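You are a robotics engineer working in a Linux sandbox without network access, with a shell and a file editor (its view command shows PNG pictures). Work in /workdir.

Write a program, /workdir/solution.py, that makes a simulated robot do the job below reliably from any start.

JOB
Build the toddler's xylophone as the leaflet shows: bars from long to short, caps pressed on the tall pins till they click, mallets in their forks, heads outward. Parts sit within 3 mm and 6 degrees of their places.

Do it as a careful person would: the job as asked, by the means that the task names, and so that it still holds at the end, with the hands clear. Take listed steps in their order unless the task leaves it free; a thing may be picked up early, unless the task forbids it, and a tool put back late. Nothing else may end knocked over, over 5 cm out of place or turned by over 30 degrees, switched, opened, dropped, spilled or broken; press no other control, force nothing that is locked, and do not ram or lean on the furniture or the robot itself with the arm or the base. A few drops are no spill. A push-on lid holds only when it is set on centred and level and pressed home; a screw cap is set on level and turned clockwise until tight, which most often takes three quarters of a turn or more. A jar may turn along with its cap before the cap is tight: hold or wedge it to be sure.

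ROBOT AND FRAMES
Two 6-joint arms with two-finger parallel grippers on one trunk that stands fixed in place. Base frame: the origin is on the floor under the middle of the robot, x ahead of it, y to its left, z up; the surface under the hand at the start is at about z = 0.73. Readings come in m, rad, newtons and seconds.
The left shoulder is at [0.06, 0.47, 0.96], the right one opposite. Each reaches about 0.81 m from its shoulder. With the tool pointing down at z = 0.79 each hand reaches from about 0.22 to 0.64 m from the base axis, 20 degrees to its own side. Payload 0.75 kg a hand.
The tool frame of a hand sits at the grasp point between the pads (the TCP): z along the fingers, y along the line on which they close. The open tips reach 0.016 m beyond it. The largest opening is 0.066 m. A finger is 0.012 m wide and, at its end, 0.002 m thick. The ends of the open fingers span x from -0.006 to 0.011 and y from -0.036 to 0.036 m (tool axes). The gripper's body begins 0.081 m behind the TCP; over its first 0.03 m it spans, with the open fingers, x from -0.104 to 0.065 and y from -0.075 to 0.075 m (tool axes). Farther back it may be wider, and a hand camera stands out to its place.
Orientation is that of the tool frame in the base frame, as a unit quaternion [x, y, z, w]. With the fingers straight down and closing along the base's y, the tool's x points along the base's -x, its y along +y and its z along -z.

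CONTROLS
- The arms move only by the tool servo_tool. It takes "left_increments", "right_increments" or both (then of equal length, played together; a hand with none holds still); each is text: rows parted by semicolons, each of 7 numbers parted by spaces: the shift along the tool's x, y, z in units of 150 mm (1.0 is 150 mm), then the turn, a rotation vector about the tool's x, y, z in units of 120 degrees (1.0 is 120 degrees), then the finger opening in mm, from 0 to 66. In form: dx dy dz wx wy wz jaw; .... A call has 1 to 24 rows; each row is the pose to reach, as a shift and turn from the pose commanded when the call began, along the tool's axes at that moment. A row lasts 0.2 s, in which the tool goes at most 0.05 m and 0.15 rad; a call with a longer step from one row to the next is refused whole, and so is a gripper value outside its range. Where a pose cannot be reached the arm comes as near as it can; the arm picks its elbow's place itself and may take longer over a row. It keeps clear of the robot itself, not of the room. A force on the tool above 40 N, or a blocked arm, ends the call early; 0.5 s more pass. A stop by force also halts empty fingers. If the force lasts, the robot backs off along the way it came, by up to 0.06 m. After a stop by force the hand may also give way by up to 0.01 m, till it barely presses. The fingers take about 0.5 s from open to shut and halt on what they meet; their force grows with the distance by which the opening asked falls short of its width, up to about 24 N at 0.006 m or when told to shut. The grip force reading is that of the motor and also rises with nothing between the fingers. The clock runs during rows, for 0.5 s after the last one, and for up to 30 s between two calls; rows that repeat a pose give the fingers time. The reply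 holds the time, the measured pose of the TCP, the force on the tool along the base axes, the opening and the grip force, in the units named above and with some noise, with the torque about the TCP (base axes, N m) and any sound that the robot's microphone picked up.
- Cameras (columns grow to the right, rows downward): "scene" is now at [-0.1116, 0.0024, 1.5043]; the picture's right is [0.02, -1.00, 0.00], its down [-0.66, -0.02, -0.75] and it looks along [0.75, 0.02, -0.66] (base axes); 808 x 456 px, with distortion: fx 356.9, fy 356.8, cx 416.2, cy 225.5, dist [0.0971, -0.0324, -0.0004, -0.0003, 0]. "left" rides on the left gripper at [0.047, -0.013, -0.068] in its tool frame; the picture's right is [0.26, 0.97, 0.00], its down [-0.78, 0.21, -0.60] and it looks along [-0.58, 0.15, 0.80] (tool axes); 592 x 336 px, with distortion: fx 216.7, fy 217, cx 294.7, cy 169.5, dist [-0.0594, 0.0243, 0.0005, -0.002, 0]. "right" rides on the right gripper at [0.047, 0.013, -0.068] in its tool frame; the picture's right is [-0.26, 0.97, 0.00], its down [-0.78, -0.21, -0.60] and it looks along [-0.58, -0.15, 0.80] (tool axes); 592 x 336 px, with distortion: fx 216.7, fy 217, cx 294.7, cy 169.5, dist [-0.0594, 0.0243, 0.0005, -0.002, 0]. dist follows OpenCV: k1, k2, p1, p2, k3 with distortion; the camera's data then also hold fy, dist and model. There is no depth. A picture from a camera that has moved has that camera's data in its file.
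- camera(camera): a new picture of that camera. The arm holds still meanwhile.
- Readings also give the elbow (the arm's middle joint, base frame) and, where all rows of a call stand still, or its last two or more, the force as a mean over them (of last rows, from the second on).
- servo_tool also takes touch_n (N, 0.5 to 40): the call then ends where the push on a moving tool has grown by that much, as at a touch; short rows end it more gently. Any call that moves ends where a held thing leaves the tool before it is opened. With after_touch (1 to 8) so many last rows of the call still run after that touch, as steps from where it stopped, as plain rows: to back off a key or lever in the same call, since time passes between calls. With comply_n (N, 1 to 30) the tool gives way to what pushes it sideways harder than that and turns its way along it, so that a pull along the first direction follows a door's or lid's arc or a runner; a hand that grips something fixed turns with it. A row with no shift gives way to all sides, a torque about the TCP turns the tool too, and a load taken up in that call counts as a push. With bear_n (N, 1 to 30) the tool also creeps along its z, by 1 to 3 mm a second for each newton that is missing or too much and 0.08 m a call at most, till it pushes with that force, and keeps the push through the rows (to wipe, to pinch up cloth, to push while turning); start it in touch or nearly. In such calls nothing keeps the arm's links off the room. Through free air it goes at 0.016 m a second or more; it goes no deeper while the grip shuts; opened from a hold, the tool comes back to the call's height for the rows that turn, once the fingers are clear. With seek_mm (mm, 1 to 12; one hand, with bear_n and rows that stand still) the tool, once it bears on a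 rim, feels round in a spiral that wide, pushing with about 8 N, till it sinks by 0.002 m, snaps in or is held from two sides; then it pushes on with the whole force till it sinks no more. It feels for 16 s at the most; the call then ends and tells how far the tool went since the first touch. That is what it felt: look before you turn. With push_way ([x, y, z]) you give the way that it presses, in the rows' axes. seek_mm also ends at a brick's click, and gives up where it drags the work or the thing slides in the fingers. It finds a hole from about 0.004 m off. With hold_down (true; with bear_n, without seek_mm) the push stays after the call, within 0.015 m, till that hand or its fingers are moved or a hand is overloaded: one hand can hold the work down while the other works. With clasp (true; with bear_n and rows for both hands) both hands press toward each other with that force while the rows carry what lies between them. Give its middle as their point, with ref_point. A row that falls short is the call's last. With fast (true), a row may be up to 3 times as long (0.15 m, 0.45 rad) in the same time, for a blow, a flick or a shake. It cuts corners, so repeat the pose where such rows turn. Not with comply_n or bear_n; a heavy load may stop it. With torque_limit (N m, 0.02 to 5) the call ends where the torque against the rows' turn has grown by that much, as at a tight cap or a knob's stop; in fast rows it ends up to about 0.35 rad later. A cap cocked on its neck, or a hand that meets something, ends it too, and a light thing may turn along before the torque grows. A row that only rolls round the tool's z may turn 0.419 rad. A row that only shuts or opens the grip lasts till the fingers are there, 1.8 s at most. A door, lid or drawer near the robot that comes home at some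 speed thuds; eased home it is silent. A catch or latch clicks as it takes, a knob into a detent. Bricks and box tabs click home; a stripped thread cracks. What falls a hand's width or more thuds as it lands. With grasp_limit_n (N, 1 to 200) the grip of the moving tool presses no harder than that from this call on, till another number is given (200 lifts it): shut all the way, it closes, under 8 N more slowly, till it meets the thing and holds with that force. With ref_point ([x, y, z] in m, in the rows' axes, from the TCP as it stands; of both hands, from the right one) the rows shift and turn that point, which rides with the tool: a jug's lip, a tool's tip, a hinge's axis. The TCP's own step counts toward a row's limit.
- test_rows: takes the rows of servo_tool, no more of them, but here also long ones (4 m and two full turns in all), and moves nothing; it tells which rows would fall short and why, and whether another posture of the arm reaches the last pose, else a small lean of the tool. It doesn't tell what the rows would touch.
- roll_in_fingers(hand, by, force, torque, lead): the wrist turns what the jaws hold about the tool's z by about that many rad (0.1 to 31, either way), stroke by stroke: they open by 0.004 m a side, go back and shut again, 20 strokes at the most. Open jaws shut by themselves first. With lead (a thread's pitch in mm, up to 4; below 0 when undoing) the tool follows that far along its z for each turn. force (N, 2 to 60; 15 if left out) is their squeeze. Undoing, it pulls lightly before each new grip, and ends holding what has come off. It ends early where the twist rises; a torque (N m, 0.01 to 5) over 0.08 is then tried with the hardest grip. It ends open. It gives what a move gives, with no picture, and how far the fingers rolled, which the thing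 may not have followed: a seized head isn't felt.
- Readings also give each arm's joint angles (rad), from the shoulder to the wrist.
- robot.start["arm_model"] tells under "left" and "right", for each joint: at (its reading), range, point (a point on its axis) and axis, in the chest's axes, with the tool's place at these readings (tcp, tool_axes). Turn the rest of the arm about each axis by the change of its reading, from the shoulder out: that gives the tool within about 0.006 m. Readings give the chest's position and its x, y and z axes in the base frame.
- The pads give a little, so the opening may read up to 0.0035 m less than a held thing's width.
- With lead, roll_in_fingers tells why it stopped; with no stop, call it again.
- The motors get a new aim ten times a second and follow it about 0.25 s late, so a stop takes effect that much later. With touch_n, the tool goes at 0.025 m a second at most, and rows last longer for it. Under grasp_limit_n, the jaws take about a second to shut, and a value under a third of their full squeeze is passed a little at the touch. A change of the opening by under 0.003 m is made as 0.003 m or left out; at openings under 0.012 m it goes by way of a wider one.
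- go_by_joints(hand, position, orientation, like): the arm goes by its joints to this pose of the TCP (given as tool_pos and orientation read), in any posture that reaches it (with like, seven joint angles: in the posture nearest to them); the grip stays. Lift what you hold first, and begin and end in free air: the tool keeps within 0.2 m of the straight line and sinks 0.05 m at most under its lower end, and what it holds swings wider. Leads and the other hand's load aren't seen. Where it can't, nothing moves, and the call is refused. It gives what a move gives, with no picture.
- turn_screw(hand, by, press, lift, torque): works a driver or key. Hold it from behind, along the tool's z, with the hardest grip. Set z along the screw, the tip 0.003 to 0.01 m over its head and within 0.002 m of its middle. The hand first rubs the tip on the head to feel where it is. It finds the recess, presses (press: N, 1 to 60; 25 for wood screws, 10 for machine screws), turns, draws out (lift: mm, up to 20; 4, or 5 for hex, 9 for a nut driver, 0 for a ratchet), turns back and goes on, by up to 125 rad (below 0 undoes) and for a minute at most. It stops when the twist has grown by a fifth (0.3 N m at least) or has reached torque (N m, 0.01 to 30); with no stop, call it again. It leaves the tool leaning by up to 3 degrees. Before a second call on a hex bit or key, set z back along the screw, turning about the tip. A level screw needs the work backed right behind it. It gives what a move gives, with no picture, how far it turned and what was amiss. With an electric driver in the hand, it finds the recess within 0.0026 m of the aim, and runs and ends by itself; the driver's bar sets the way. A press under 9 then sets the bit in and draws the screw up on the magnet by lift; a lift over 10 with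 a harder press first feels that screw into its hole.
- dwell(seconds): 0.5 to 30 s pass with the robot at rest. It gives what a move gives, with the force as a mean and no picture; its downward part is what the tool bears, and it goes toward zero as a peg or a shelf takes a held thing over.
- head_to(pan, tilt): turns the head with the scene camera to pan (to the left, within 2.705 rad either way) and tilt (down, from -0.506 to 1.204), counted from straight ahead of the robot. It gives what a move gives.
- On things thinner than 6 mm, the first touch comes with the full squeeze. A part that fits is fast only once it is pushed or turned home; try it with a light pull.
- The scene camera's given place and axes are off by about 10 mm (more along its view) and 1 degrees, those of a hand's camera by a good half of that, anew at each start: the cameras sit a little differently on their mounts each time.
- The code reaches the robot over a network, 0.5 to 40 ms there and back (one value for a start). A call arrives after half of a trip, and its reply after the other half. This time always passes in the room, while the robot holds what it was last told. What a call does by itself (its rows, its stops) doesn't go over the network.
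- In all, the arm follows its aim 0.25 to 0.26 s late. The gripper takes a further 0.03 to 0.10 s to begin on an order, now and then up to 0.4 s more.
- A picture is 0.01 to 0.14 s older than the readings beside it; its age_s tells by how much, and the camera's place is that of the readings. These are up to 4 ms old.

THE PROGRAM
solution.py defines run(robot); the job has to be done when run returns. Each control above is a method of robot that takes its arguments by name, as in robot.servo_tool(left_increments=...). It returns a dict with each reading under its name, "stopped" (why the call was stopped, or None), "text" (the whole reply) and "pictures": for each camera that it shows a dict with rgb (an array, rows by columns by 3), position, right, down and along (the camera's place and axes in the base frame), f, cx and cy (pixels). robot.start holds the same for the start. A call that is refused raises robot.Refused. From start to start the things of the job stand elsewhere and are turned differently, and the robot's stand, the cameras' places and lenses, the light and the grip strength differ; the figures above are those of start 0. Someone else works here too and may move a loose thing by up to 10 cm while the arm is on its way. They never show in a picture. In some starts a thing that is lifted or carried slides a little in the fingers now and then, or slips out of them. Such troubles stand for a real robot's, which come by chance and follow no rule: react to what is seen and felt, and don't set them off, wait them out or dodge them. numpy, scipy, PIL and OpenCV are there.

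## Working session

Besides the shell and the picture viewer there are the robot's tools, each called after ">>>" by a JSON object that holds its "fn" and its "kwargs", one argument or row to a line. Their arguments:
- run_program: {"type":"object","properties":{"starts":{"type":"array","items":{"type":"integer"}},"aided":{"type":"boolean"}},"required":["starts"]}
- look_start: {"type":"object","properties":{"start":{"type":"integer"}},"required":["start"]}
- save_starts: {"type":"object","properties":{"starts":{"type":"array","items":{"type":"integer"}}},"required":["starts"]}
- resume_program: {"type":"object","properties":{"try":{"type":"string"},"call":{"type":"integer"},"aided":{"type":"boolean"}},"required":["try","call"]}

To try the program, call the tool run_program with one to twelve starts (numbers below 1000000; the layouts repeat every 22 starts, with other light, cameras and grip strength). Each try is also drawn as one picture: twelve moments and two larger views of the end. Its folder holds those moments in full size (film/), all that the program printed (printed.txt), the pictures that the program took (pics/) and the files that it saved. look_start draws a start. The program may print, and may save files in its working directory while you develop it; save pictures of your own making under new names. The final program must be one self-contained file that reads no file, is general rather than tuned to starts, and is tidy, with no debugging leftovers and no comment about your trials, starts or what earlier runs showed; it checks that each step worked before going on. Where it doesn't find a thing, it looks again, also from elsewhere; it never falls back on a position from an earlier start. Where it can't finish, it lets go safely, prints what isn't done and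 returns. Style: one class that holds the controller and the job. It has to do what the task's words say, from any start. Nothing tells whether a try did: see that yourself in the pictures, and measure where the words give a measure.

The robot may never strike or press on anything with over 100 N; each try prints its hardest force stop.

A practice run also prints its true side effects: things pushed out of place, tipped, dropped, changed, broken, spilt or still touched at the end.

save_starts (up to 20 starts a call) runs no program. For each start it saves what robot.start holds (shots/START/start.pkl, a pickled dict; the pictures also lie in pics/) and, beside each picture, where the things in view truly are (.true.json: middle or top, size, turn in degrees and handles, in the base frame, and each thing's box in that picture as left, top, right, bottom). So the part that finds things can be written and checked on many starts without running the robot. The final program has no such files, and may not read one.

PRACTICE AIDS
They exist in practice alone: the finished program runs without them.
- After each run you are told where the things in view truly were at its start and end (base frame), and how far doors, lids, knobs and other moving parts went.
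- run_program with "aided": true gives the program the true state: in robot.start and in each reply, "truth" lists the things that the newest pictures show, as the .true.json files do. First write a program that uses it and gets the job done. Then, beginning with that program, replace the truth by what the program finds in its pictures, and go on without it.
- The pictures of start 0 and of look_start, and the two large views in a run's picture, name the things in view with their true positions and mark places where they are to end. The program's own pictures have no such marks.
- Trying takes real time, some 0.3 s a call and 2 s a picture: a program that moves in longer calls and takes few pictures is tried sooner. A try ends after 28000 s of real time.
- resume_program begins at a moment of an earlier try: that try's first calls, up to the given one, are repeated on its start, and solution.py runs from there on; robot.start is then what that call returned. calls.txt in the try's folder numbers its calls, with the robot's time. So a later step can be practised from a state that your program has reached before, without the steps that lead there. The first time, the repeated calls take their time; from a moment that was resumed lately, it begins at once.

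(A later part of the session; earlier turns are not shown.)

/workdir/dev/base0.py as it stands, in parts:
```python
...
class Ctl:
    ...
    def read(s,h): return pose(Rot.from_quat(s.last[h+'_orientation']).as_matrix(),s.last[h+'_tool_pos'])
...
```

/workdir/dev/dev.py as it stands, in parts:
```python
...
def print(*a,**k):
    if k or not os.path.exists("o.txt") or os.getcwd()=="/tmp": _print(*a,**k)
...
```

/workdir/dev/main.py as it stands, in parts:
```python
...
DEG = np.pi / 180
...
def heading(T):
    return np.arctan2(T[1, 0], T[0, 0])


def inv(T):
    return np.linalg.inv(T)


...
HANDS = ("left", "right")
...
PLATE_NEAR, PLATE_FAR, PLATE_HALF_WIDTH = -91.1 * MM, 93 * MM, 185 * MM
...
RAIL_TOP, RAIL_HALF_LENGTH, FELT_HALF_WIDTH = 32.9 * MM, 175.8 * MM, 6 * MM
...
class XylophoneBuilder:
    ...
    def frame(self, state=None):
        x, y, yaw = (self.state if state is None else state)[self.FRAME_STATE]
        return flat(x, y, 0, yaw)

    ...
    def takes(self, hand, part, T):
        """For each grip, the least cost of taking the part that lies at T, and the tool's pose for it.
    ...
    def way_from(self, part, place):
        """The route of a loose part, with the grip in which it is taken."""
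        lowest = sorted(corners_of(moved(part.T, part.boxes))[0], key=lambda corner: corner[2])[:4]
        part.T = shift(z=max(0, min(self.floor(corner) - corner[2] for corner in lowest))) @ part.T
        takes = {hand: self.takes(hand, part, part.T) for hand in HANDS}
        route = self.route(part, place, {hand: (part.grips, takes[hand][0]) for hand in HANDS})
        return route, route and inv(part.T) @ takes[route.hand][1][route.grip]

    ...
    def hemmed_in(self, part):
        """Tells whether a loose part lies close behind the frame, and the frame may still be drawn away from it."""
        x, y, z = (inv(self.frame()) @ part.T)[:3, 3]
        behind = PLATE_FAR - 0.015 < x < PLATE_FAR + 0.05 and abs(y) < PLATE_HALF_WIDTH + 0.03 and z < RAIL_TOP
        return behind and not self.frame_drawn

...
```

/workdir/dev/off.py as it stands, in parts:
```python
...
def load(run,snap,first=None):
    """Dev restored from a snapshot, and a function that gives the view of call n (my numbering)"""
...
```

```bash
cd /workdir && cat src/g_job.py
```

```text
    # ------------------------------------------------------------ taking and putting

    def make_room(self, hand):
        self.park(HANDS[1 - HANDS.index(hand)])

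    def check_on(self, hand, part, slack):
        """Measures a part afresh that should be in the hand's sight. It may have been moved or be gone."""
        view, before, awry = self.look(hand), part.T, self.awry(part)
        steps = np.linspace(-slack, slack, 15)
        moves = grid(steps, steps, (-3 * MM, 0, 3 * MM), (0, -3 * DEG, 3 * DEG))
        around = pose(about(EZ, moves[:, 3]) @ before[:3, :3], before[:3, 3] + moves[:, :3])
        guess = best_placements([view], part.outline, around, blur=2)[0]
        guess[2, 3] = before[2, 3]
        fits = [self.measure(view, part, T, self.blockers(part), (6, 4, 3, 2, 1.5, 1.5), fallen=awry)
                for T in [before] * awry + [guess]]
        fit = max(filter(None, fits), key=lambda fit: fit.merit, default=None)
        self.note("check", view, part, fit, before)
        part.T = fit and fit.T
        if not fit:
            self.last_seen = before[:3, 3]
            self.find_parts([view], fallen=True)
        change = np.full(6, np.inf) if part.T is None else to_twist(inv(before) @ part.T)
        if length(change[:3]) > slack + 4 * MM or length(change[3:]) > 12 * DEG:
            raise Setback(f"the {part.name} isn't as it was")
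        self.last_seen = None

    def peer_at(self, hand, part, slack=4 * MM):
        """Takes a close look at a part that was just measured. If shadows dim a cap's edges, its pose is kept."""
        view = self.look(hand)
        covariance = spread_in(part.T, (2, 2, 0.8), (0.7, 0.7, 2))
        fit = fit_outline([view], part.outline, part.T, covariance, (4, 3, 2, 1.5, 1.5), boxes=self.blockers(part))
        self.note("check", view, part, fit, part.T)
        if fit.share > (0.68 if self.awry(part) else 0.78) and fit.strain < 16:
            part.T = fit.T
        elif fit.share < 0.5 or part.kind != "cap":
            self.check_on(hand, part, slack)

    def approach(self, hand, part, tool):
        """Brings the hand near a loose part and checks on it."""
        self.make_room(hand)
        self.travel(hand, shift(z=0.035) @ tool)
        check = self.peer_at if self.awry(part) else self.check_on
        check(hand, part, 12 * MM)

    def study(self, part):
        """Measures a loose part from right above it."""
        hand, T = self.overlook(part.T[:3, 3], np.random.uniform(-0.8, 0.8), 0.1)
        self.make_room(hand)
        self.jaw[hand] = 66 * MM
        self.travel(hand, T)
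        self.check_on(hand, part, 15 * MM)

    def way_from(self, part, place):
        """The route of a loose part, with the grip in which it is taken."""
        lowest = sorted(corners_of(moved(part.T, part.boxes))[0], key=lambda corner: corner[2])[:4]
        part.T = shift(z=max(0, min(self.floor(corner) - corner[2] for corner in lowest))) @ part.T
        takes = {hand: self.takes(hand, part, part.T) for hand in HANDS}
        route = self.route(part, place, {hand: (part.grips, takes[hand][0]) for hand in HANDS})
        return route, route and inv(part.T) @ takes[route.hand][1][route.grip]

    def shove(self, part, hand, tool, way, end):
        """Pushes a loose part with the shut fingertips, from that pose of the tool along the way."""
        grip = inv(part.T) @ tool
        self.note("shove", part, hand, tool, way, end)
        self.jaw[hand] = 0
        self.approach(hand, part, tool @ shift(z=-0.02))
        start = pose(tool[:3, :3], apply(part.T @ grip, TIP)) @ shift(*-TIP)
        hover = corners_of(moved(part.T, part.boxes))[..., 2].max() - apply(start, TIP)[2] + 8 * MM
        self.travel(hand, shift(z=hover + 8 * MM) @ start)
        self.land(hand, shift(z=hover) @ start, (TIP,), 1.5 * MM)
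        part.T, part.shoves, self.last_seen = None, part.shoves + 1, end[:3, 3]
        self.mishaps.append(start)
        self.lower_to(hand, apply(start, TIP)[2] - 4 * MM, TIP)
        self.slide(hand, way + 6 * MM * unit(way), 4 * MM)
        self.rise(hand, 0.035)

    def hover_over_frame(self, hand, grip, point):
        """Brings a point of the empty hand a little above where it is in a pose that is given in the frame's axes."""
        self.make_room(hand)
        self.travel(hand, shift(z=17 * MM) @ self.frame() @ grip)
        for tolerance in (np.inf, 0.8 * MM):
            if not self.sight_frame(self.look(hand)):
                self.find_frame(hand)
                raise Setback("the frame isn't where it was")
            self.land(hand, self.frame() @ grip, (point,), tolerance)

    def hemmed_in(self, part):
        """Tells whether a loose part lies close behind the frame, and the frame may still be drawn away from it."""
        x, y, z = (inv(self.frame()) @ part.T)[:3, 3]
        behind = PLATE_FAR - 0.015 < x < PLATE_FAR + 0.05 and abs(y) < PLATE_HALF_WIDTH + 0.03 and z < RAIL_TOP
        return behind and not self.frame_drawn

    def draw_frame(self, hand):
        """Draws the frame toward the robot by the inner fork on that hand's side."""
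        fork = pose(leaning(0, 30 * DEG), [FORK_X, SIDE[hand] * FORK_Y[0], PLATE_TOP + 7 * MM]) @ shift(*-PAD)
        self.jaw[hand] = 24 * MM
        self.hover_over_frame(hand, shift(z=0.025) @ fork, PAD)
        self.frame_drawn = True
        if self.lower_to(hand, apply(fork, PAD)[2], step=2.5 * MM) > 4 * MM:
            raise Setback("the fingers don't get down round the fork")
        before = apply(self.tool(hand), PAD)
        try:
            self.set_jaw(hand, 0)
            self.glide(hand, -FRAME_DRAW * EX)
        finally:
            self.state[self.FRAME_STATE][:2] += (apply(self.tool(hand), PAD) - before)[:2]
            self.doubt[self.FRAME_STATE, self.FRAME_STATE] += np.diag(self.FRAME_DOUBT / 3) ** 2
            self.set_jaw(hand, 24 * MM)
        self.rise(hand, 0.035)
        self.find_frame(hand)

    def pick(self, part, place):
        """Grips a loose part in a way that suits its place. For one that lies awkwardly, room is made first."""
        side = "left" if place.seat[1, 3] > 0 else "right"
        if self.hemmed_in(part) and len(self.mishaps) > 5:
            return self.draw_frame(side)
        route, grip = self.way_from(part, place)
        if not route or route.cost > AWKWARD or self.awry(part):
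            self.study(part)
            route, grip = self.way_from(part, place)
        if not route or route.cost > AWKWARD + 3 * part.shoves:
            push = self.best_push(part)
            if self.hemmed_in(part) and not (push and push[0] < AWKWARD):
                return self.draw_frame(side)
            if push and (not route or push[0] < route.cost):
                return self.shove(part, *push[1:])
        if not route:
            part.snags, self.last_seen = part.snags + 1, part.T[:3, 3]
            raise Setback(f"no hand can take the {part.name} there")
        T, hand, squared = part.T, route.hand, part.grips[route.grip]
        self.note("route", part, route, T @ grip)
        self.jaw[hand] = min(width_in(part, grip) + JAW_SPARE, 66 * MM)
        self.approach(hand, part, T @ grip @ shift(z=-0.03))
        hover = corners_of(moved(part.T, part.boxes))[..., 2].max() - apply(part.T @ grip, PAD)[2] + 10 * MM
        self.travel(hand, shift(z=hover + 8 * MM) @ part.T @ grip)
        for _ in range(3):
            self.land(hand, shift(z=hover) @ part.T @ grip, tolerance=1.2 * MM)
            self.peer_at(hand, part)
            if length((apply(self.tool(hand), PAD) - apply(part.T @ grip, PAD))[:2]) < 1.8 * MM:
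                break
        short = self.lower_to(hand, apply(part.T @ grip, PAD)[2], step=2.5 * MM)
        if short > 3.5 * MM:
            raise Setback(f"the fingers don't get down round the {part.name}")
        if self.reading[hand + "_contact_force"][2] > 9:
            # Fingertips that bear on the table would jam as they shut.
            self.slide(hand, 5 * MM * EZ)
        self.set_jaw(hand, 0)
        off = (apply(inv(part.T @ grip) @ self.tool(hand), PAD) - PAD) * [1, 0, 1]
        part.in_hand = part.gripped = shift(*-off) @ inv(squared)
        self.held[hand], part.T = part, None
        part.width, part.widest, part.failures = width_in(part, squared), width_in(part, grip), 0
        self.note("gripped", hand, part, short, off)
        self.check_grip(hand)
        self.rise(hand, 0.03)

    def check_grip(self, hand):
        """Makes sure by the opening that the part is between the fingers."""
        part = self.held[hand]
        if not part.width - 5 * MM < self.reading[hand + "_grip_width"] < part.widest + 3 * MM:
            self.last_seen = apply(self.tool(hand), PAD)
            self.let_go(hand)
            raise Setback(f"the {part.name} isn't in the grip")

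    def let_go(self, hand):
        """Opens the fingers and lifts the hand off. Returns where the part was."""
        part = self.held[hand]
        T, self.held[hand], part.in_hand = self.tool(hand) @ part.in_hand, None, None
        self.set_jaw(hand, max(part.width, self.reading[hand + "_grip_width"]) + JAW_SPARE)
        self.rise(hand, 0.035)
        return T

    def fit_in_hand(self, view, part):
        """Fits a held part in a view whose pose is given in the tool's axes."""
        def fitted(start, reaches=(2, 1.5, 1.5, 1.5)):
            pitch = 1.5 if part.kind == "mallet" else 4
            return fit_outline([view], part.outline, start, spread_in(start, (3, 1.5, 3), (1.5, pitch, 1.5)), reaches)

        def agreement(fit):
            return fit.count * fit.share

        if part.kind == "cap":
            # A cap seen end on shows little of its depth and lean, so these are kept near what they were at the grip.
            covariance = spread_in(SIGHT @ part.gripped[:3, :3], (2, 0.7, 1.2), (0.7, 1.4, 1))
            starts = pose(np.eye(3), grid((0, -1, 1, -2, 2), (0, -0.7, 0.7), [0]) @ SIGHT * MM) @ part.gripped
            fits = [fit_outline([view], part.outline, part.gripped, covariance, (1.5,) * 3, start) for start in starts]
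            return max(fits, key=lambda fit: fit.share - 0.008 * fit.strain)
        fit = fitted(part.in_hand)
        if fit.share < 0.85:
            fit = max(fit, fitted(part.in_hand, (5, 4, 3, 2, 1.5, 1.5)), key=agreement)
        if fit.share < 0.85:
            slips = grid(np.arange(-14, 15, 2) * MM, [0], np.arange(-14, 15, 2) * MM, np.arange(-30, 31, 3) * DEG)
            around = pose(about(EY, slips[:, 3]), PAD + slips[:, :3]) @ shift(*-PAD) @ part.in_hand
            starts = best_placements([view], part.outline, around, blur=1.5)
            if part.width == 2 * HEAD_RADIUS:
                # Held by its round head, a mallet can also swing sideways.
                swings = about(unit(np.cross(EX, part.in_hand[1, :3])), np.arange(-13, 14, 2) * DEG)
                starts += list(part.in_hand @ pose(swings, np.zeros(3)))
            slipped = max((fitted(start, (3, 2, 1.5, 1.5)) for start in starts), key=agreement)
            if slipped.share > max(0.65, fit.share + 0.1):
                fit = max(fit, slipped, key=agreement)
        return fit

    def inspect(self, hand, over_frame=True):
        """Measures how the part sits in the fingers, and where the hand is over the frame."""
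        self.check_grip(hand)
        part, view = self.held[hand], self.look(hand)
        own = SimpleNamespace(**{**vars(view), "T": self.camera_mount(hand)})
        fit = self.fit_in_hand(own, part)
        self.note("held", own, part, fit)
        # Little of a cap shows between the fingers, and its bevel may be too faint to be seen.
        share, count = (0.4, 9) if part.kind == "cap" else (0.5, 15)
        if fit.share < share or fit.count < count:
            if over_frame:
                raise Setback(f"the {part.name} can't be made out in the fingers")
            return
        before, part.in_hand = part.in_hand, fit.T
        if part.kind == "cap" and cap_upset(own, fit.T):
            part.gripped, part.in_hand = part.gripped @ UPSIDE_DOWN, fit.T @ UPSIDE_DOWN
        if length(to_twist(inv(before) @ part.in_hand)[3:]) > 10 * DEG:
            raise Setback(f"the {part.name} sits otherwise in the fingers than it did")
        self.doubt[self.FRAME_STATE, self.FRAME_STATE] += np.diag([0.3 * MM, 0.3 * MM, 0.05 * DEG]) ** 2
        if over_frame and not self.sight_frame(view):
            self.rise(hand, 0.035)
            self.find_frame(hand)
            raise Setback("the frame isn't where it was")

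    def misfit(self, hand, seat):
        """How far the held part's marks are from where the seat has them, and by what angle it leans."""
        part = self.held[hand]
        T, goal = self.tool(hand) @ part.in_hand, self.frame() @ seat
        axis = 0 if part.kind == "mallet" else 2
        return apply(T, part.marks) - apply(goal, part.marks), np.arccos(min(1, T[:3, axis] @ goal[:3, axis]))

    def line_up(self, hand, seat, hover, tolerance):
        """Brings the held part to that height right above its seat."""
        part = self.held[hand]

        def goal():
            return shift(z=hover) @ self.frame() @ seat @ inv(part.in_hand)

        self.travel(hand, shift(z=0.014) @ goal())
        self.inspect(hand)
        for attempt in range(5):
            if leeway(self.joints_for(hand, goal())) < -0.03:
                raise Setback(f"the {part.name} doesn't reach its place in this grip")
            self.land(hand, goal(), apply(part.in_hand, part.marks), 0.7 * tolerance)
            self.inspect(hand)
            miss, lean = self.misfit(hand, seat)
            self.note("lined", miss, lean)
            if length(miss[:, :2]).max() < tolerance * (1 + 0.15 * attempt) and lean < 4 * DEG:
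                return
        raise Setback(f"the {part.name} can't be lined up")

    def put_aside(self, hand, T):
        """Sets the held part down on the table."""
        part = self.held[hand]
        self.travel(hand, shift(z=0.025) @ T @ inv(part.in_hand))
        if part.failures < PATIENCE:
            self.inspect(hand, over_frame=False)
        self.land(hand, shift(z=8 * MM) @ T @ inv(part.in_hand))
        if self.lower_to(hand, T[2, 3] - MM, part.in_hand[:3, 3]) > 12 * MM:
            raise Setback(f"the {part.name} doesn't get down to the table")
        there = self.let_go(hand)
        part.T = pose(T[:3, :3], np.r_[there[:2, 3], T[2, 3]])
        if self.awry(part):
            # It falls flat, and has to be found anew.
            part.T, self.last_seen = None, there[:3, 3]

    def put_bar(self, hand, place, seat):
        part = self.held[hand]
        self.line_up(hand, seat, TALL_PIN - RAIL_TOP + 4 * MM, 0.7 * MM)
        middle = part.in_hand[:3, 3]
        self.lower_to(hand, seat[2, 3] + 11 * MM, middle)
        self.inspect(hand)
        miss = self.misfit(hand, seat)[0]
        self.note("lined", miss, 0)
        if length(miss[:, :2]).max() > 2.2 * MM or miss[:, 2].max() > SHORT_PIN - RAIL_TOP - 1.5 * MM:
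            raise Setback(f"the {part.name} doesn't go over its pins")
        self.lower_to(hand, seat[2, 3], part.in_hand[:3, 3], 2.5 * MM)

    def put_cap(self, hand, place, seat):
        part, on_tip = self.held[hand], TALL_PIN + CAP_HEIGHT / 2
        for _ in range(4):
            self.line_up(hand, seat, on_tip + 2 * MM - CAP_SEAT, 0.6 * MM)
            middle = part.in_hand[:3, 3]
            self.slide(hand, EZ * (on_tip - 5.5 * MM - apply(self.tool(hand), middle)[2]))
            miss = self.misfit(hand, seat)[0][0]
            self.note("entered", miss * 1000)
            if miss[2] < on_tip - 2.5 * MM - CAP_SEAT and length(miss[:2]) < 1.6 * MM:
                self.lower_to(hand, CAP_SEAT + 2 * MM, middle)
                return self.press(hand, place, (12, 18, 24, 30))
        raise Setback("the cap doesn't find its pin")

    def put_mallet(self, hand, place, seat):
        """A mallet is set in anew if it has drifted along its handle, or has slid off a fork's prong."""
        aim = seat
        for attempt in range(3):
            if attempt:
                self.rise(hand, 0.025)
            self.line_up(hand, aim, 18 * MM, 1.0 * MM)
            self.lower_to(hand, seat[2, 3] + 1.5 * MM, self.held[hand].in_hand[:3, 3])
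            self.inspect(hand)
            self.note("lined", *self.misfit(hand, seat))
            across, along, _ = (self.misfit(hand, seat)[0] @ self.frame()[:3, :3]).T
            if abs(along.mean()) < (1.3 + 0.3 * attempt) * MM and abs(across).max() < 7 * MM:
                break
            aim = shift(y=-0.7 * along.mean()) @ aim

    def deliver(self, hand, place, aside=False):
        """Takes the held part to its place or, if this grip won't do for that, to a rest on the table."""
        part = self.held[hand]
        reluctance = 50 * (aside or part.failures >= PATIENCE)
        route = self.route(part, place, {hand: (inv(part.in_hand)[None], np.zeros(1))}, reluctance)
        self.note("route", part, route, route and route.T @ inv(part.in_hand))
        if not route or (route.final and (aside or part.failures > PATIENCE)):
            return self.put_aside(hand, self.any_rest(hand))
        if not route.final:
            return self.put_aside(hand, route.T)
        seat = inv(self.frame()) @ route.T
        {"bar": self.put_bar, "cap": self.put_cap, "mallet": self.put_mallet}[part.kind](hand, place, seat)
        part.seat, place.part = seat, part
        self.let_go(hand)
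        view = self.look(hand)
        self.sight_frame(view)
        self.verify(view, place)

    def press_home(self, place):
        """Presses a cap that sits on its pin with the shut fingertips."""
        part, best = place.part, {}
        for hand in HANDS:
            costs, tools = self.holds(hand, part, self.where(part), part.grips, True, self.surroundings(part))
            best[hand] = costs.min(), tools[costs.argmin()][:3, :3]
        hand = min(HANDS, key=lambda hand: best[hand][0])
        on_top = inv(self.frame()) @ pose(best[hand][1], apply(self.where(part), CAP_HEIGHT / 2 * EZ)) @ shift(*-TIP)
        self.jaw[hand] = 0
        self.hover_over_frame(hand, shift(z=8 * MM) @ on_top, TIP)
        self.lower_to(hand, apply(on_top, TIP)[2] + MM, TIP)
        self.mishaps.append(self.tool(hand))
        self.press(hand, place, (18, 26, 32, 37))
        self.rise(hand, 0.035)

    def verify(self, view, place):
        """Looks if a part sits in its place. Returns its pose as the view shows it, or None."""
        part, T = place.part, self.where(place.part)
        covariance = spread_in(T, (2, 2, 1), (0.7, 0.7, 2))
        fit = fit_outline([view], part.outline, T, covariance, (5, 3, 2, 1.5, 1.5), boxes=self.blockers(part))
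        marks = apply(inv(self.frame()) @ fit.T, part.marks)
        misses = min((abs(ends - apply(place.seat, part.marks)) for ends in (marks, marks[::-1])), key=np.max)
        self.note("verify", view, part, fit, misses)
        seated = fit.share > 0.6 and length(misses[:, :2]).max() < 2.5 * MM and misses[:, 2].max() < 3.5 * MM
        place.done = place.clicked if part.kind == "cap" else seated
        if seated and part.kind == "bar" and length(view.T[:3, 3] - T[:3, 3]) < 0.16:
            part.seat = inv(self.frame()) @ flat(*fit.T[:2, 3], BAR_SEAT, heading(fit.T))
        return fit.T if fit.share > 0.6 else None
```

```bash
cd /workdir && cat src/f_plan.py && ls runs/045_start146/s | head -30
```

```text
    # ------------------------------------------------------------ planning

    def pose_costs(self, hand, tools):
        """What these poses of the tool cost: more as joints near their ends, and where things went wrong before."""
        tilt = np.arcsin(np.minimum(length(tools[:, :2, 2]), 1))
        costs = 2 * lack(leeway(self.joints_for(hand, tools)), 0.25)
        costs += 0.5 * (tools[:, 2, 0] < 0) + (tilt / DEG - 30) ** 2 / 2000
        for T in self.mishaps:
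            apart = (length((tools - T)[:, :2, 3]) / 0.04) ** 2 + ((tools - T)[:, :3, :3] ** 2).sum((1, 2)) / 0.2
            costs += np.exp(-apart)
        return costs

    def hold_costs(self, hand, part, T, tools, boxes):
        """What these poses of the tool cost for holding the part at T: more as the hand nears the boxes, if any."""
        costs = self.pose_costs(hand, tools)
        if boxes:
            widths = width_in(part, inv(T) @ tools)
            for width in np.unique(widths):
                chosen = np.isfinite(costs) & (widths == width)
                gaps = clearances(finger_pieces(width + JAW_SPARE), tools[chosen], boxes, 4 * MM)
                costs[chosen] += 2 * lack(gaps - MM, 3 * MM)
            chosen = np.isfinite(costs)
            costs[chosen] += 2 * lack(clearances(body_pieces(hand), tools[chosen], boxes, 15 * MM), 15 * MM)
        return costs

    def holds(self, hand, part, T, grips, final=False, boxes=None):
        """For each grip, the least cost of holding the part at T, and the tool's pose for it."""
        turned = T @ part.symmetries
        upward = np.einsum("si,gij->sgj", turned[:, 2, :3], grips[:, :3, :3])
        usable = (upward[..., 2] < -0.5) & (abs(upward[..., 1]) < {"bar": 0.7, "cap": 0.15, "mallet": 1}[part.kind])
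        if final and part.kind != "mallet":
            usable &= (upward[..., 0] > 0.25) & (abs(apply(grips, [PAD])[:, 0, 0]) < BAR_BALANCE)
        costs, (symmetry, grip) = np.full(usable.shape, np.inf), np.nonzero(usable)
        if usable.any():
            costs[usable] = self.hold_costs(hand, part, T, turned[symmetry] @ grips[grip], boxes)
        return costs.min(0), turned[costs.argmin(0)] @ grips

    def takes(self, hand, part, T):
        """For each grip, the least cost of taking the part that lies at T, and the tool's pose for it.

        A bar that lies across at the end of the arm's reach is taken askew: the closing fingers turn it.
        """
        boxes = self.surroundings(part)
        costs, tools = self.holds(hand, part, T, part.grips, boxes=boxes)
        if part.kind == "bar" and T[2, 2] > 0.9 and (costs + part.costs).min() > 2:
            for symmetry, skew in product(part.symmetries, np.arange(-42, 43, 6) * DEG):
                turned = askew(T @ symmetry @ part.grips, skew)
                more = self.hold_costs(hand, part, T, turned, boxes) + 1.5 + (skew / (15 * DEG)) ** 2
                more[width_in(part, part.grips) < BAR_WIDTH] = np.inf
                chosen = np.isfinite(more)
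                ends = shift(z=3 * MM) @ turned[chosen] @ inv(part.grips[chosen])
                more[chosen] += 3 * (clearances(corners_of(part.boxes), ends, boxes + [self.mat], MM) < 0)
                tools, costs = np.where((more < costs)[:, None, None], turned, tools), np.minimum(more, costs)
        return costs + part.costs, tools

    def resting_poses(self, part):
        """Where and how the part can be put down for a while: level, and well clear of other things."""
        spots = grid((0.28, 0.31, 0.34, 0.42, 0.5), (0, 0.06, -0.06, 0.12, -0.12, 0.26, -0.26, 0.34, -0.34))
        poses = np.concatenate([shift(*spot, self.floor(spot)) @ part.rests for spot in spots])
        pieces = corners_of(part.boxes)
        poses = poses[clearances(pieces, poses, self.obstacles(part), 0.03) > 0.025]
        on_mat = abs(apply(inv(self.mat.T) @ poses, pieces.reshape(-1, 3))[..., :2]) - self.mat.half[:2]
        return poses[(on_mat < -0.012).all((1, 2)) | (on_mat > 0.015).all(1).any(1)]

    def route(self, part, place, starts, reluctance=0):
        """The cheapest way to the place from these holds, straight or by a rest on the table.

        The starts give grips and their costs for each hand; the reluctance adds to the cost of going straight.
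        The result has the hand, the grip's number, the part's pose at the end of this leg, and whether
        that is its place. It is None if there is no way.
        """
        boxes, goal = self.surroundings(part), self.frame() @ place.seat
        at_first = boxes if part.in_hand is None else self.surroundings(part, 8 * MM)

        def legs(T, final, boxes, extra=0):
            for hand, (grips, costs) in starts.items():
                which = cheapest_few(costs, len(costs) if final else 200)
                if len(which):
                    more, tools = self.holds(hand, part, T, grips[which], final, boxes)
                    best = (costs[which] + more).argmin()
                    yield SimpleNamespace(cost=costs[which[best]] + more[best] + extra, hand=hand, grip=which[best],
                                          T=tools[best] @ inv(grips[which[best]]), final=final)

        def onward(T, boxes):
            if part.kind == "bar":
                T = flat(*T[:2, 3], self.floor(T[:2, 3]), heading(T)) @ part.rests[0]
            chosen = [(hand, cheapest_few(costs, 200), costs) for hand, costs in ends.items()]
            return 1 + min((self.holds(hand, part, T, part.grips[which], boxes=boxes)[0] + costs[which]).min(initial=20)
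                           for hand, which, costs in chosen)

        least = min(costs.min() for _, costs in starts.values())
        routes = list(legs(goal, True, at_first, reluctance))
        if routes and min(route.cost for route in routes) > least + 2:
            ends = {hand: self.holds(hand, part, goal, part.grips, True, boxes)[0] + part.costs for hand in HANDS}
            rests = self.resting_poses(part)
            rough = np.array([min(route.cost for route in legs(T, False, None, onward(T, None))) for T in rests])
            for k in cheapest_few(rough, 40):
                if rough[k] > min(route.cost for route in routes) - 0.7:
                    break
                routes += legs(rests[k], False, at_first, onward(rests[k], boxes))
        return min((route for route in routes if np.isfinite(route.cost)), key=lambda route: route.cost, default=None)

    def any_rest(self, hand):
        """A pose in which the held part meets a free spot of the table, however it sits in the fingers."""
        part, boxes = self.held[hand], self.obstacles()
        spots = np.unique(self.resting_poses(part)[:, :2, 3].round(2), axis=0)
        ways = pose(leaning(*grid(np.arange(-90, 91, 30) * DEG, np.arange(0, 51, 10) * DEG).T), np.zeros(3))
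        own = corners_of(moved(part.in_hand, part.boxes))
        pieces = np.concatenate([own, finger_pieces(part.width)])
        ways[:, :3, 3] = -np.c_[(ways @ part.in_hand)[:, :2, 3], apply(ways, pieces.reshape(-1, 3))[..., 2].min(1)]
        tools = np.array([shift(*spot, self.floor(spot)) @ way for spot in spots for way in ways]).reshape(-1, 4, 4)
        costs = (self.pose_costs(hand, tools) + 100 * apply(tools, own.reshape(-1, 3))[..., 2].max(1)
                 + 2 * lack(clearances(np.concatenate([pieces, body_pieces(hand)]), tools, boxes), 0.04))
        if not np.isfinite(costs).any():
            raise Setback("there is no free spot on the table")
        return tools[costs.argmin()] @ part.in_hand

    def pushes(self, part):
        """The ways to move a loose part with the shut fingertips: the spot that they touch, their way and run-ups.

        They can push at a long side or a round end or, without a run-up, drag a bar by a hole, which doesn't turn it.
        """
        corners = corners_of(moved(part.T, part.boxes))[-1]
        body = box_round(corners, 0, 2 * corners[:, 2].max() - 16 * MM)
        all_round = about(EZ, heading(self.mat.T) + np.arange(0, 360, 30) * DEG)[:, :, 0]
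        on_edge = part.kind == "bar" and part.T[2, 2] < 0.7
        sides = [] if part.kind == "cap" else [body.half[:2].argmin()] if on_edge else (0, 1)
        for axis, side, far in product(sides, (1, -1), (0.02, 0.035, 0.05)):
            inward, across = -side * body.T[:3, axis], body.half[1 - axis] * body.T[:3, 1 - axis]
            for share in (0, 0.45, -0.45, 0.85, -0.85) if length(across) > 0.02 else (0,):
                yield body.T[:3, 3] - body.half[axis] * inward + share * across, far * inward, (0.01, 0.016, 0.026)
        if part.kind != "bar":
            radius = HEAD_RADIUS if part.kind == "mallet" else CAP_RADIUS
            for inward, far in product(all_round, (0.02, 0.035)):
                spot = part.T[:3, 3] + (radius - 5 * MM) * EZ - radius * inward
                yield spot, far * inward, (0.005, 0.01, 0.016, 0.026)
        if part.kind == "bar" and part.T[2, 2] > 0.98:
            for hole, way, far in product(apply(part.T, -part.marks), all_round, (0.03, 0.06, 0.11, 0.2)):
                yield hole, far * way, (0,)

    def pushed_to(self, part, spot, way, turning, boxes):
        """Where a push leaves a loose part. None if it would meet one of the boxes or leave the table."""
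        pieces, bottom = corners_of(part.boxes), np.sort(corners_of(moved(part.T, part.boxes))[0, :, 2])[3]
        path = pushed(part.T, spot, way, 0.8 * part.boxes[-1].half[0] if turning else np.inf)
        path = np.array([flat(*T[:2, 3], bottom, heading(T)) for T in path]) @ part.rests[0]
        x, y = path[-1, :2, 3]
        if not (0.22 < x < 0.8 and abs(y) < 0.62) or clearances(pieces, path, boxes, MM).min() < -3 * MM:
            return None
        fall = pose(np.eye(3), np.outer(np.linspace(0, min(self.floor((x, y)) - bottom, 0), 12), EZ)) @ path[-1]
        gaps = clearances(pieces, fall, boxes, MM)
        return fall[np.cumprod(gaps > min(gaps[0], 0) - MM).sum() - 1]

    def push_costs(self, hand, tools, way, boxes):
        """What these first poses of the tool cost for a push along the way."""
        fingers, costs = finger_pieces(0), np.zeros(len(tools))
        for share in (0, 1, 0.5):
            chosen = np.isfinite(costs)
            if chosen.any():
                there = shift(*share * way) @ tools[chosen]
                costs[chosen] += (self.pose_costs(hand, there) / 2
                                  + lack(clearances(fingers, there, boxes, 4 * MM), 3 * MM)
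                                  + lack(clearances(body_pieces(hand), there, boxes, 15 * MM), 15 * MM))
        return costs

    def prospect(self, part, T):
        """The cost of taking a part if it lay at T. Where that is high, what counts is how much nearer it has come."""
        now, then = (min(length((there[:3, 3] - shoulder)[:2]) for shoulder in SHOULDER.values())
                     for there in (part.T, T))
        return min([self.takes(hand, part, T)[0].min() for hand in HANDS] + [max(4, AWKWARD + 100 * (then - now))])

    def best_push(self, part):
        """The push after which a part is best taken: cost, hand, the tool's first pose, its way, the part's end."""
        boxes, own, options = self.surroundings(part, 3 * MM), moved(part.T, part.boxes), []
        ways = leaning(*grid(np.arange(-165, 181, 15) * DEG, np.arange(5, 56, 10) * DEG).T)
        farthest = 0.036 if self.on_frame(part.T[:3, 3]) else np.inf
        for spot, way, run_ups in self.pushes(part):
            end = self.pushed_to(part, spot, way, any(run_ups), boxes) if length(way) < farthest else None
            if end is None:
                continue
            found = []
            for hand, run_up in product(HANDS, run_ups):
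                start, whole = spot - run_up * unit(way), way + run_up * unit(way)
                tools = pose(ways, np.r_[start[:2], max(self.floor(start), start[2])]) @ shift(*-TIP)
                costs = self.push_costs(hand, tools, whole, boxes) + 4 * length(whole)
                if run_up:
                    costs += 2 * lack(clearances(finger_pieces(0), tools, own) - 2 * MM, 3 * MM)
                found.append((costs.min(), hand, tools[costs.argmin()], whole, end))
            cost, *push = min(found, key=lambda option: option[0])
            if np.isfinite(cost):
                options.append((cost + self.prospect(part, end), *push))
        return min(options, key=lambda option: option[0], default=None)
fill_134.pkl
fill_157.pkl
fill_193.pkl
fill_240.pkl
fill_288.pkl
fill_311.pkl
fill_39.pkl
fill_468.pkl
fill_499.pkl
fill_524.pkl
fill_566.pkl
fill_598.pkl
fill_643.pkl
fill_673.pkl
fill_738.pkl
fill_762.pkl
fill_814.pkl
fill_916.pkl
fill_93.pkl
setback_107.pkl
setback_171.pkl
setback_200.pkl
setback_213.pkl
setback_254.pkl
setback_399.pkl
setback_438.pkl
setback_441.pkl
setback_503.pkl
setback_613.pkl
setback_677.pkl
```

```bash
cd /workdir && cat src/*.py > dev/main.py && grep -n "SETBACK\|SHOVE\|EXC\|DONE" runs/045_start146/o.txt | cut -c1-150 | tail -45; ls runs/045_start146 | head; ls runs/045_start146/film | tail -5; cat > dev/t60.py <<'E'
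exec(open('/workdir/dev/off.py').read())
np.set_printoptions(precision=4,suppress=True)
for sn in ('setback_822','setback_919','setback_963'):
    s,view=load('/workdir/runs/045_start146',f'/workdir/runs/045_start146/s/{sn}.pkl')
    print(sn,'frame',s.frame()[:3,3],heading(s.frame())/DEG,'drawn',s.frame_drawn, 'PLATE_FAR',PLATE_FAR,RAIL_TOP,PLATE_HALF_WIDTH)
    for p in s.parts:
        if p.kind=='mallet' and p.T is not None:
            print(p.name,p.seat is not None,(inv(s.frame())@p.T).round(3).tolist(),s.hemmed_in(p),p.snags,p.shoves)
E
python3 dev/t60.py
```

```text
224:334 578 SHOVE pink bar left [740.5 348.2  -2.4   0.1   0.   93.3] [729.8 377.   16.3] az 15 tilt 35 xz 0.57 way [  0. 110.   0.] end [740.5 458.2 
229:352 619 SHOVE pink bar left [744.6 437.3  -2.7  -0.2  -0.1  95.4] [732.8 466.   15.8] az 15 tilt 35 xz 0.57 way [-15.  26.   0.] end [729.6 463.3 
246:397 703 SETBACK DROP pink bar row 11 of 18 at [ -13.4 -146.   117.4]
251:407 722 SHOVE pink bar right [ 460.5 -133.3   26.4  -33.1  -69.3  112. ] [ 465.6 -105.4   46.7] az 135 tilt 25 xz 0.42 way [-23.7 -18.4  -0. ] end
265:438 787 SETBACK the frame isn't where it was
268:440 792 SETBACK the pink bar sits otherwise in the fingers than it did
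283:456 812 DONE the pink bar
320:493 870 DONE the purple bar
335:502 884 SETBACK the cap isn't as it was
352:524 918 DONE the green bar's cap
374:566 994 DONE the teal bar's cap
393:598 1050 DONE the yellow bar's cap
399:611 1074 SETBACK DROP cap row 4 of 12 at [  55.8 -240.7  102.9]
418:643 1128 DONE the blue bar's cap
435:673 1183 DONE the orange bar's cap
438:676 1190 SETBACK the cap isn't as it was
474:738 1288 DONE the purple bar's cap
491:762 1324 DONE the red bar's cap
494:765 1330 SETBACK the cap isn't as it was
516:808 1400 DONE the pink bar's cap
538:817 1415 SETBACK no hand can take the mallet there
540:821 1423 SETBACK no hand can take the mallet there
542:825 1431 SETBACK no hand can take the mallet there
544:828 1435 SETBACK no hand can take the mallet there
546:832 1443 SETBACK no hand can take the mallet there
550:841 1467 SETBACK the fingers don't get down round the mallet
554:848 1482 SETBACK the fingers don't get down round the mallet
558:858 1506 SETBACK the fingers don't get down round the mallet
570:888 1570 SETBACK DROP mallet row 6 of 20 at [-125.   -61.7   91.5]
592:916 1611 DONE the left mallet
594:918 1614 SETBACK no hand can take the mallet there
596:921 1617 SETBACK no hand can take the mallet there
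598:924 1621 SETBACK no hand can take the mallet there
600:928 1629 SETBACK no hand can take the mallet there
602:931 1633 SETBACK no hand can take the mallet there
604:935 1641 SETBACK no hand can take the mallet there
606:938 1645 SETBACK no hand can take the mallet there
608:941 1648 SETBACK no hand can take the mallet there
610:944 1652 SETBACK no hand can take the mallet there
612:947 1655 SETBACK no hand can take the mallet there
614:950 1659 SETBACK no hand can take the mallet there
616:953 1662 SETBACK no hand can take the mallet there
618:956 1666 SETBACK no hand can take the mallet there
620:959 1669 SETBACK no hand can take the mallet there
622:962 1673 SETBACK no hand can take the mallet there
calls.txt
d
film
film.png
log.pkl
o.txt
pics
printed.txt
s
solution.py
07_835s.png
08_979s.png
09_1206s.png
10_1412s.png
11_1677s.png
setback_822 frame [0.5064 0.0621 0.    ] -6.837726686359885 drawn False PLATE_FAR 0.093 0.0329 0.185
mallet False [[-0.121, -0.993, 0.0, 0.158], [0.993, -0.121, -0.003, 0.087], [0.003, 0.0, 1.0, 0.015], [0.0, 0.0, 0.0, 1.0]] False 2 0
mallet False [[0.12, 0.993, -0.0, 0.199], [-0.993, 0.12, 0.001, -0.239], [0.001, 0.0, 1.0, 0.014], [0.0, 0.0, 0.0, 1.0]] False 0 0
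setback_919 frame [0.5101 0.0611 0.    ] -6.352080422867983 drawn False PLATE_FAR 0.093 0.0329 0.185
mallet False [[-0.124, -0.992, 0.0, 0.159], [0.992, -0.124, -0.001, 0.089], [0.001, 0.0, 1.0, 0.016], [0.0, 0.0, 0.0, 1.0]] False 6 0
setback_963 frame [0.5101 0.0611 0.    ] -6.352080422867983 drawn False PLATE_FAR 0.093 0.0329 0.185
mallet False [[-0.123, -0.992, 0.0, 0.159], [0.992, -0.123, 0.0, 0.089], [-0.0, 0.0, 1.0, 0.016], [0.0, 0.0, 0.0, 1.0]] False 20 0
```

View /workdir/runs/045_start146/film/11_1677s.png

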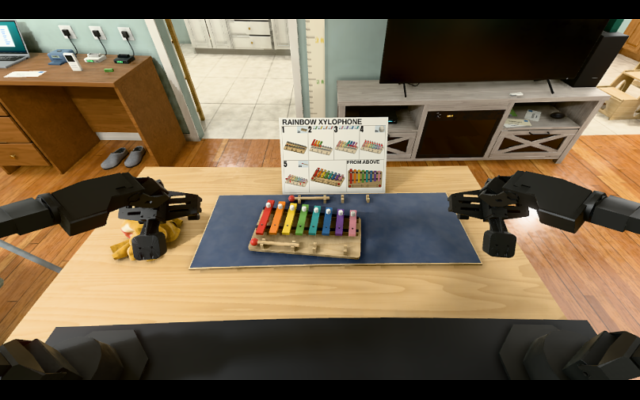

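```bash
cd /workdir && cat src/b_models.py | sed -n 1,200p
```

```text
# ---------------------------------------------------------------- shapes of the things
# The frame's own axes: x away from the robot, y to the left, origin under the plate's middle.

MAT_HEIGHT, TABLE, MAT_BORDER = 0.739, -9 * MM, 7 * MM
PLATE_NEAR, PLATE_FAR, PLATE_HALF_WIDTH = -91.1 * MM, 93 * MM, 185 * MM
PLATE_BOTTOM, PLATE_TOP = 2.2 * MM, 14.2 * MM
PLATE_TAPER = 0.0435                                         # the slope of its far edge
BAR_NAMES = ("red", "orange", "yellow", "green", "teal", "blue", "purple", "pink")
BAR_LENGTH = 0.16 * 2 ** (-np.array([0, 2, 4, 5, 7, 9, 11, 12]) / 24)
BAR_WIDTH, BAR_THICKNESS, HOLE_RADIUS = 24 * MM, 11 * MM, 3.5 * MM
HOLE_OFFSET = 0.276 * BAR_LENGTH
SLOT_X, SLOT_Y = 33.4 * MM, (3.5 - np.arange(8)) * 44 * MM
DOT_RADIUS = 8.7 * MM
RAILS = ((70.85 * MM, 0.0435), (-3.93 * MM, -0.0443))        # x at the middle, and slope
RAIL_TOP, RAIL_HALF_LENGTH, FELT_HALF_WIDTH = 32.9 * MM, 175.8 * MM, 6 * MM
BAR_SEAT, TALL_PIN, SHORT_PIN = RAIL_TOP + 6.5 * MM, RAIL_TOP + 22 * MM, RAIL_TOP + 16 * MM
CAP_RADIUS, CAP_HEIGHT, CAP_SEAT = 8 * MM, 14 * MM, RAIL_TOP + 20 * MM
FORK_X, FORK_Y, FORK_SEAT = -74.5 * MM, (35 * MM, 135 * MM), 15.5 * MM
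HEAD_Y, HEAD_RADIUS, HANDLE_RADIUS, HANDLE_LENGTH = 165.3 * MM, 13 * MM, 6.05 * MM, 148 * MM

WOOD = np.array([185.0, 150.0, 100.0])
DOT_COLOURS = np.array([[170, 35, 20], [205, 115, 15], [195, 160, 30], [80, 125, 40],
                        [45, 125, 105], [45, 80, 120], [110, 60, 120], [195, 125, 115]], float)
BAR_HUES = np.array([9, 27.5, 44.4, 88, 167, 208.5, 292, 359])
BAR_SATURATIONS = np.array([0.86, 0.82, 0.71, 0.59, 0.54, 0.42, 0.34, 0.31])
BAR_CHROMAS = np.array([145, 160, 150, 72, 68, 60, 42, 62])


def box(T, half):
    return SimpleNamespace(T=T, half=np.asarray(half, float))


def moved(T, boxes):
    return [box(T @ b.T, b.half) for b in boxes]


TRUNK_PLATE = box(shift(z=0.065), [0.19, 1, 0.045])


def leaflet_box(mat):
    """The leaflet stands behind the mat's middle and leans back."""
    foot = mat.T @ pose(about(EY, 15 * DEG), [mat.half[0] + 5 * MM, 0, 0])
    return box(foot @ shift(0.03, 0, 0.13), [0.03, 0.19, 0.14])


def fork_boxes(x, y, floor):
    return [box(shift(x, y, floor + 11 * MM), np.array([12.5, 5, 11]) * MM)]


def plate_boxes():
    return [box(shift(-3 * MM, 0, PLATE_TOP / 2), [88 * MM, PLATE_HALF_WIDTH, PLATE_TOP / 2]),
            box(flat(PLATE_FAR - 10 * MM, 0, PLATE_TOP / 2, -PLATE_TAPER), [10 * MM, PLATE_HALF_WIDTH, PLATE_TOP / 2])]


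def rail_boxes():
    return [box(flat(x, 0, RAIL_TOP / 2, -slope), [7 * MM, RAIL_HALF_LENGTH, RAIL_TOP / 2]) for x, slope in RAILS]


def frame_boxes():
    """What stands on the plate: rails, pins and forks."""
    boxes = rail_boxes()
    for y, offset in zip(SLOT_Y, HOLE_OFFSET):
        for x, top in ((SLOT_X + offset, TALL_PIN), (SLOT_X - offset, SHORT_PIN)):
            boxes.append(box(shift(x, y, (top + RAIL_TOP) / 2), [2.5 * MM, 2.5 * MM, (top - RAIL_TOP) / 2]))
    for y in FORK_Y:
        boxes += fork_boxes(FORK_X, y, PLATE_TOP) + fork_boxes(FORK_X, -y, PLATE_TOP)
    return boxes


def bar_boxes(index):
    return [box(np.eye(4), [BAR_LENGTH[index] / 2, BAR_WIDTH / 2, BAR_THICKNESS / 2])]


def cap_boxes():
    return [box(np.eye(4), [0.9 * CAP_RADIUS, 0.9 * CAP_RADIUS, CAP_HEIGHT / 2])]


def mallet_boxes():
    """The mallet's origin is the middle of its head; the handle points along -x."""
    return [box(np.eye(4), [0.9 * HEAD_RADIUS] * 3),
            box(shift(-HANDLE_LENGTH / 2), [HANDLE_LENGTH / 2, HANDLE_RADIUS, HANDLE_RADIUS])]


def corners_of(boxes):
    return np.array([apply(b.T, grid(*[(-1, 1)] * 3) * b.half) for b in boxes])


def finger_pieces(jaw):
    """The fingers as convex pieces of eight corners each, in the tool's axes, tips first."""
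    # Each cut: z, the x of its lower side, and x and y of its upper inner and outer corner.
    cuts = np.array([[16, -1, 9.1, -0.2, 9.1, 2], [-16, -12.4, 19, 2.5, 15.8, 15.7],
                     [-45, -22.6, 27, 5.5, 21.5, 30], [-72, -27, 27, 10, 24, 36]]) * MM
    rings = np.stack([cuts[:, [1, 3, 0]], cuts[:, [1, 5, 0]], cuts[:, [2, 3, 0]], cuts[:, [4, 5, 0]]], 1) + jaw / 2 * EY
    return np.array([rings[k:k + 2].reshape(8, 3) * [1, side, 1] for k in range(3) for side in (1, -1)])


def body_pieces(hand):
    """The rest of the hand, a little larger than life: rail, motor, wrist, camera and camera block."""
    spans = np.array([[[-30, 30], [-79, 79], [-105, -69]], [[-30, 30], [-28, 28], [-150, -100]],
                      [[-45, 45], [-45, 45], [-240, -140]], [[25, 65], [0, 26 * SIDE[hand]], [-88, -62]],
                      [[-85, -25], [-15, 15], [-145, -115]]]) * MM
    block = box(pose(about(EY, 25 * DEG), np.array([-88, 0, -117]) * MM), np.array([24, 24, 17]) * MM)
    return np.concatenate([[grid(*span) for span in spans], corners_of([block])])


def clearances(pieces, poses, boxes, enough=0.04):
    """For each pose, the least gap between the convex pieces and the boxes (by separating axes)."""
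    back = inv(np.array([b.T for b in boxes]))
    halves = np.array([b.half for b in boxes])
    ends = np.array([(a, a + bit) for bit in (1, 2, 4) for a in range(8) if not a & bit]).T
    middles = pieces.mean(1)
    reach = length(pieces - middles[:, None]).max(1) + enough
    gaps = np.full(len(poses), enough)
    for first in range(0, len(poses), 100):
        in_boxes = back @ poses[first:first + 100, None]
        outside = np.maximum(abs(apply(in_boxes, middles)) - halves[:, None], 0)
        at, which, piece = np.nonzero(outside ** 2 @ np.ones(3) < reach ** 2)
        corners = np.swapaxes(apply(in_boxes[at, which], pieces[piece]), 0, 1).copy()
        rough = (np.maximum(corners.min(0), -corners.max(0)) - halves[which]).max(1)
        at, which, near, rough = (values[rough < enough] for values in (at, which, np.swapaxes(corners, 0, 1), rough))
        edges = near[:, ends[1]] - near[:, ends[0]]
        faces = np.cross(edges[:, [0, 3, 4, 7, 0, 3]], edges[:, [4, 7, 8, 11, 8, 11]])
        axes = unit(np.concatenate([faces] + [np.cross(edges, axis) for axis in (EX, EY, EZ)], 1) + 1e-12)
        spans = near @ np.swapaxes(axes, 1, 2)
        fine = np.maximum(spans.min(1), -spans.max(1)) - (abs(axes) @ halves[which, :, None])[..., 0]
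        np.minimum.at(gaps, first + at, np.maximum(fine.max(1), rough))
    return gaps


# ---------------------------------------------------------------- outlines for fitting
# An outline has a row for each point: its place, the edge's direction, the way out of the thing,
# and the mix of colours that grows outward (zeros where any change of colour will do).

def edge(a, b, outward, mix=(0, 0, 0), step=4 * MM):
    a, b = np.asarray(a, float), np.asarray(b, float)
    count = max(2, int(length(b - a) / step))
    points = a + np.outer((np.arange(count) + 0.5) / count, b - a)
    return np.c_[points, np.tile(np.r_[unit(b - a), outward, mix], (count, 1))]


def ring(centre, radius, mix=(0, 0, 0), count=16):
    angle = np.arange(count) * 2 * np.pi / count
    out = np.c_[np.cos(angle), np.sin(angle), 0 * angle]
    return np.c_[centre + radius * out, np.cross(EZ, out), out, np.tile(mix, (count, 1))]


def carried(outline, T):
    rows = (outline.reshape(-1, 4, 3) @ T[:3, :3].T).reshape(-1, 12)
    return np.c_[rows[:, :3] + T[:3, 3], rows[:, 3:9], outline[:, 9:]]


def frame_outline(seated, eye):
    """The frame's edges and dots, with the parts that are on it."""
    rows = [carried(part.outline(apply(inv(part.seat), eye)), part.seat)[::2] for part in seated]
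    widening = PLATE_TAPER * PLATE_HALF_WIDTH
    corners = np.array([[PLATE_FAR - widening, -PLATE_HALF_WIDTH, 0], [PLATE_FAR + widening, PLATE_HALF_WIDTH, 0],
                        [PLATE_NEAR, PLATE_HALF_WIDTH, 0], [PLATE_NEAR, -PLATE_HALF_WIDTH, 0]])
    for a, b in zip(corners, np.roll(corners, -1, 0)):
        rounded, out = 12 * MM * unit(b - a), np.cross(unit(b - a), EZ)
        level = EZ * (PLATE_TOP if (eye - a) @ out < 0 else PLATE_BOTTOM)
        rows.append(edge(a + rounded + level, b - rounded + level, out, (-0.8, -0.2, 0.3)))
    for x, slope in RAILS:
        middle, along = np.array([x, 0, RAIL_TOP]), RAIL_HALF_LENGTH * np.array([slope, 1, 0])
        for side in (1, -1):
            across = side * FELT_HALF_WIDTH * EX
            rows.append(edge(middle + across - along, middle + across + along, side * EX, (0.6, 0.4, 0)))
            end = middle + side * along
            rows.append(edge(end - 4 * MM * EX, end + 4 * MM * EX, side * EY, (0.6, 0.4, 0), 2 * MM))
    for y, colour in zip(SLOT_Y, DOT_COLOURS):
        mix = WOOD - colour
        rows.append(ring([SLOT_X, y, PLATE_TOP], DOT_RADIUS, unit(mix - 0.7 * WOOD * (mix @ WOOD) / (WOOD @ WOOD))))
    return np.vstack(rows)


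def finger_outline(jaw, eye):
    rows, lighter = [], (0.5, 0.3, 0.4)
    for side in (1, -1):
        def at(x, y, z):
            return np.array([x * MM, side * (jaw / 2 + y * MM), z * MM])
        rows.append(edge(at(9.5, 2.67, 14.1), at(14.26, 12.9, -9.6), EX, lighter, 1.3 * MM))
        if side * eye[1] < jaw / 2 - 2 * MM:
            rows.append(edge(at(-1.7, 0.11, 13.2), at(-16.44, 4.22, -27.7), -EX, lighter, 1.8 * MM))
            rows.append(edge(at(7.2, -0.17, 16), at(1.3, -0.17, 16), EZ, lighter, 0.9 * MM))
    return np.vstack(rows)


def bar_outline(index, eye):
    half = np.array([BAR_LENGTH[index], BAR_WIDTH, BAR_THICKNESS]) / 2
    rows = []
    for along, first, second in ((0, 1, 2), (1, 2, 0), (2, 0, 1)):
        for signs in grid((1, -1), (1, -1)):
            out = np.zeros(3)
            out[[first, second]] = signs
            facing = (eye - out * half) * out > 0
            if facing.sum() == 1:
                reach = np.eye(3)[along] * (half - 1.5 * MM)
                rows.append(edge(out * half - reach, out * half + reach, out, step=(3 if along == 0 else 1.5) * MM))
    for end in (1, -1):
        rows.append(ring([end * HOLE_OFFSET[index], 0, np.copysign(half[2], eye[2])], HOLE_RADIUS, count=14))
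```

```bash
cd /workdir && grep -n "FRAME_DRAW\|AWKWARD =\|AWKWARD," src/*.py | head; cat > dev/t61.py <<'E'
exec(open('/workdir/dev/off.py').read())
np.set_printoptions(precision=4,suppress=True)
for sn in ('fill_814','fill_916'):
  for draw in (0,0.01,0.02,0.03,0.04):
    s,view=load('/workdir/runs/045_start146',f'/workdir/runs/045_start146/s/{sn}.pkl')
    s.mishaps=[]
    s.state[s.FRAME_STATE][0]-=draw
    for p in s.parts:
        if p.kind=='mallet' and p.T is not None and p.seat is None:
            pl=[q for q in s.places if q.kind=='mallet' and not q.done][0]
            r,g=s.way_from(p,pl)
            print(sn,draw,p.T[:3,3],r and (round(r.cost,2),r.hand,r.final),{h:s.takes(h,p,p.T)[0].min().round(2) for h in HANDS})
E
python3 dev/t61.py; sed -n 1,227p src/e_survey.py | grep -n "def obstacles" -A32
```

```text
src/d_control.py:11:AWKWARD = 8         # the cost of a route above which a part is better pushed elsewhere first
src/d_control.py:12:FRAME_DRAW = 0.04   # how far the frame may be drawn toward the robot, once, to get at a part behind it
src/g_job.py:105:            self.glide(hand, -FRAME_DRAW * EX)
fill_814 0 [0.6754 0.1309 0.015 ] None {'left': np.float64(inf), 'right': np.float64(inf)}
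fill_814 0 [ 0.6751 -0.199   0.0139] (np.float64(3.04), 'right', False) {'left': np.float64(inf), 'right': np.float64(1.62)}
fill_814 0.01 [0.6754 0.1309 0.015 ] None {'left': np.float64(inf), 'right': np.float64(inf)}
fill_814 0.01 [ 0.6751 -0.199   0.0139] (np.float64(3.04), 'right', False) {'left': np.float64(inf), 'right': np.float64(1.62)}
fill_814 0.02 [0.6754 0.1309 0.015 ] None {'left': np.float64(inf), 'right': np.float64(inf)}
fill_814 0.02 [ 0.6751 -0.199   0.0139] (np.float64(3.04), 'right', False) {'left': np.float64(inf), 'right': np.float64(1.62)}
fill_814 0.03 [0.6754 0.1309 0.015 ] None {'left': np.float64(inf), 'right': np.float64(inf)}
fill_814 0.03 [ 0.6751 -0.199   0.0139] (np.float64(3.04), 'right', False) {'left': np.float64(inf), 'right': np.float64(1.62)}
fill_814 0.04 [0.6754 0.1309 0.015 ] (np.float64(7.69), 'left', True) {'left': np.float64(7.68), 'right': np.float64(inf)}
fill_814 0.04 [ 0.6751 -0.199   0.0139] (np.float64(3.04), 'right', False) {'left': np.float64(inf), 'right': np.float64(1.62)}
fill_916 0 [0.6733 0.1302 0.0151] None {'left': np.float64(inf), 'right': np.float64(inf)}
fill_916 0.01 [0.6733 0.1302 0.0151] None {'left': np.float64(inf), 'right': np.float64(inf)}
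fill_916 0.02 [0.6733 0.1302 0.0151] None {'left': np.float64(inf), 'right': np.float64(inf)}
fill_916 0.03 [0.6733 0.1302 0.0151] None {'left': np.float64(inf), 'right': np.float64(inf)}
fill_916 0.04 [0.6733 0.1302 0.0151] (np.float64(9.35), 'left', False) {'left': np.float64(7.7), 'right': np.float64(inf)}
```

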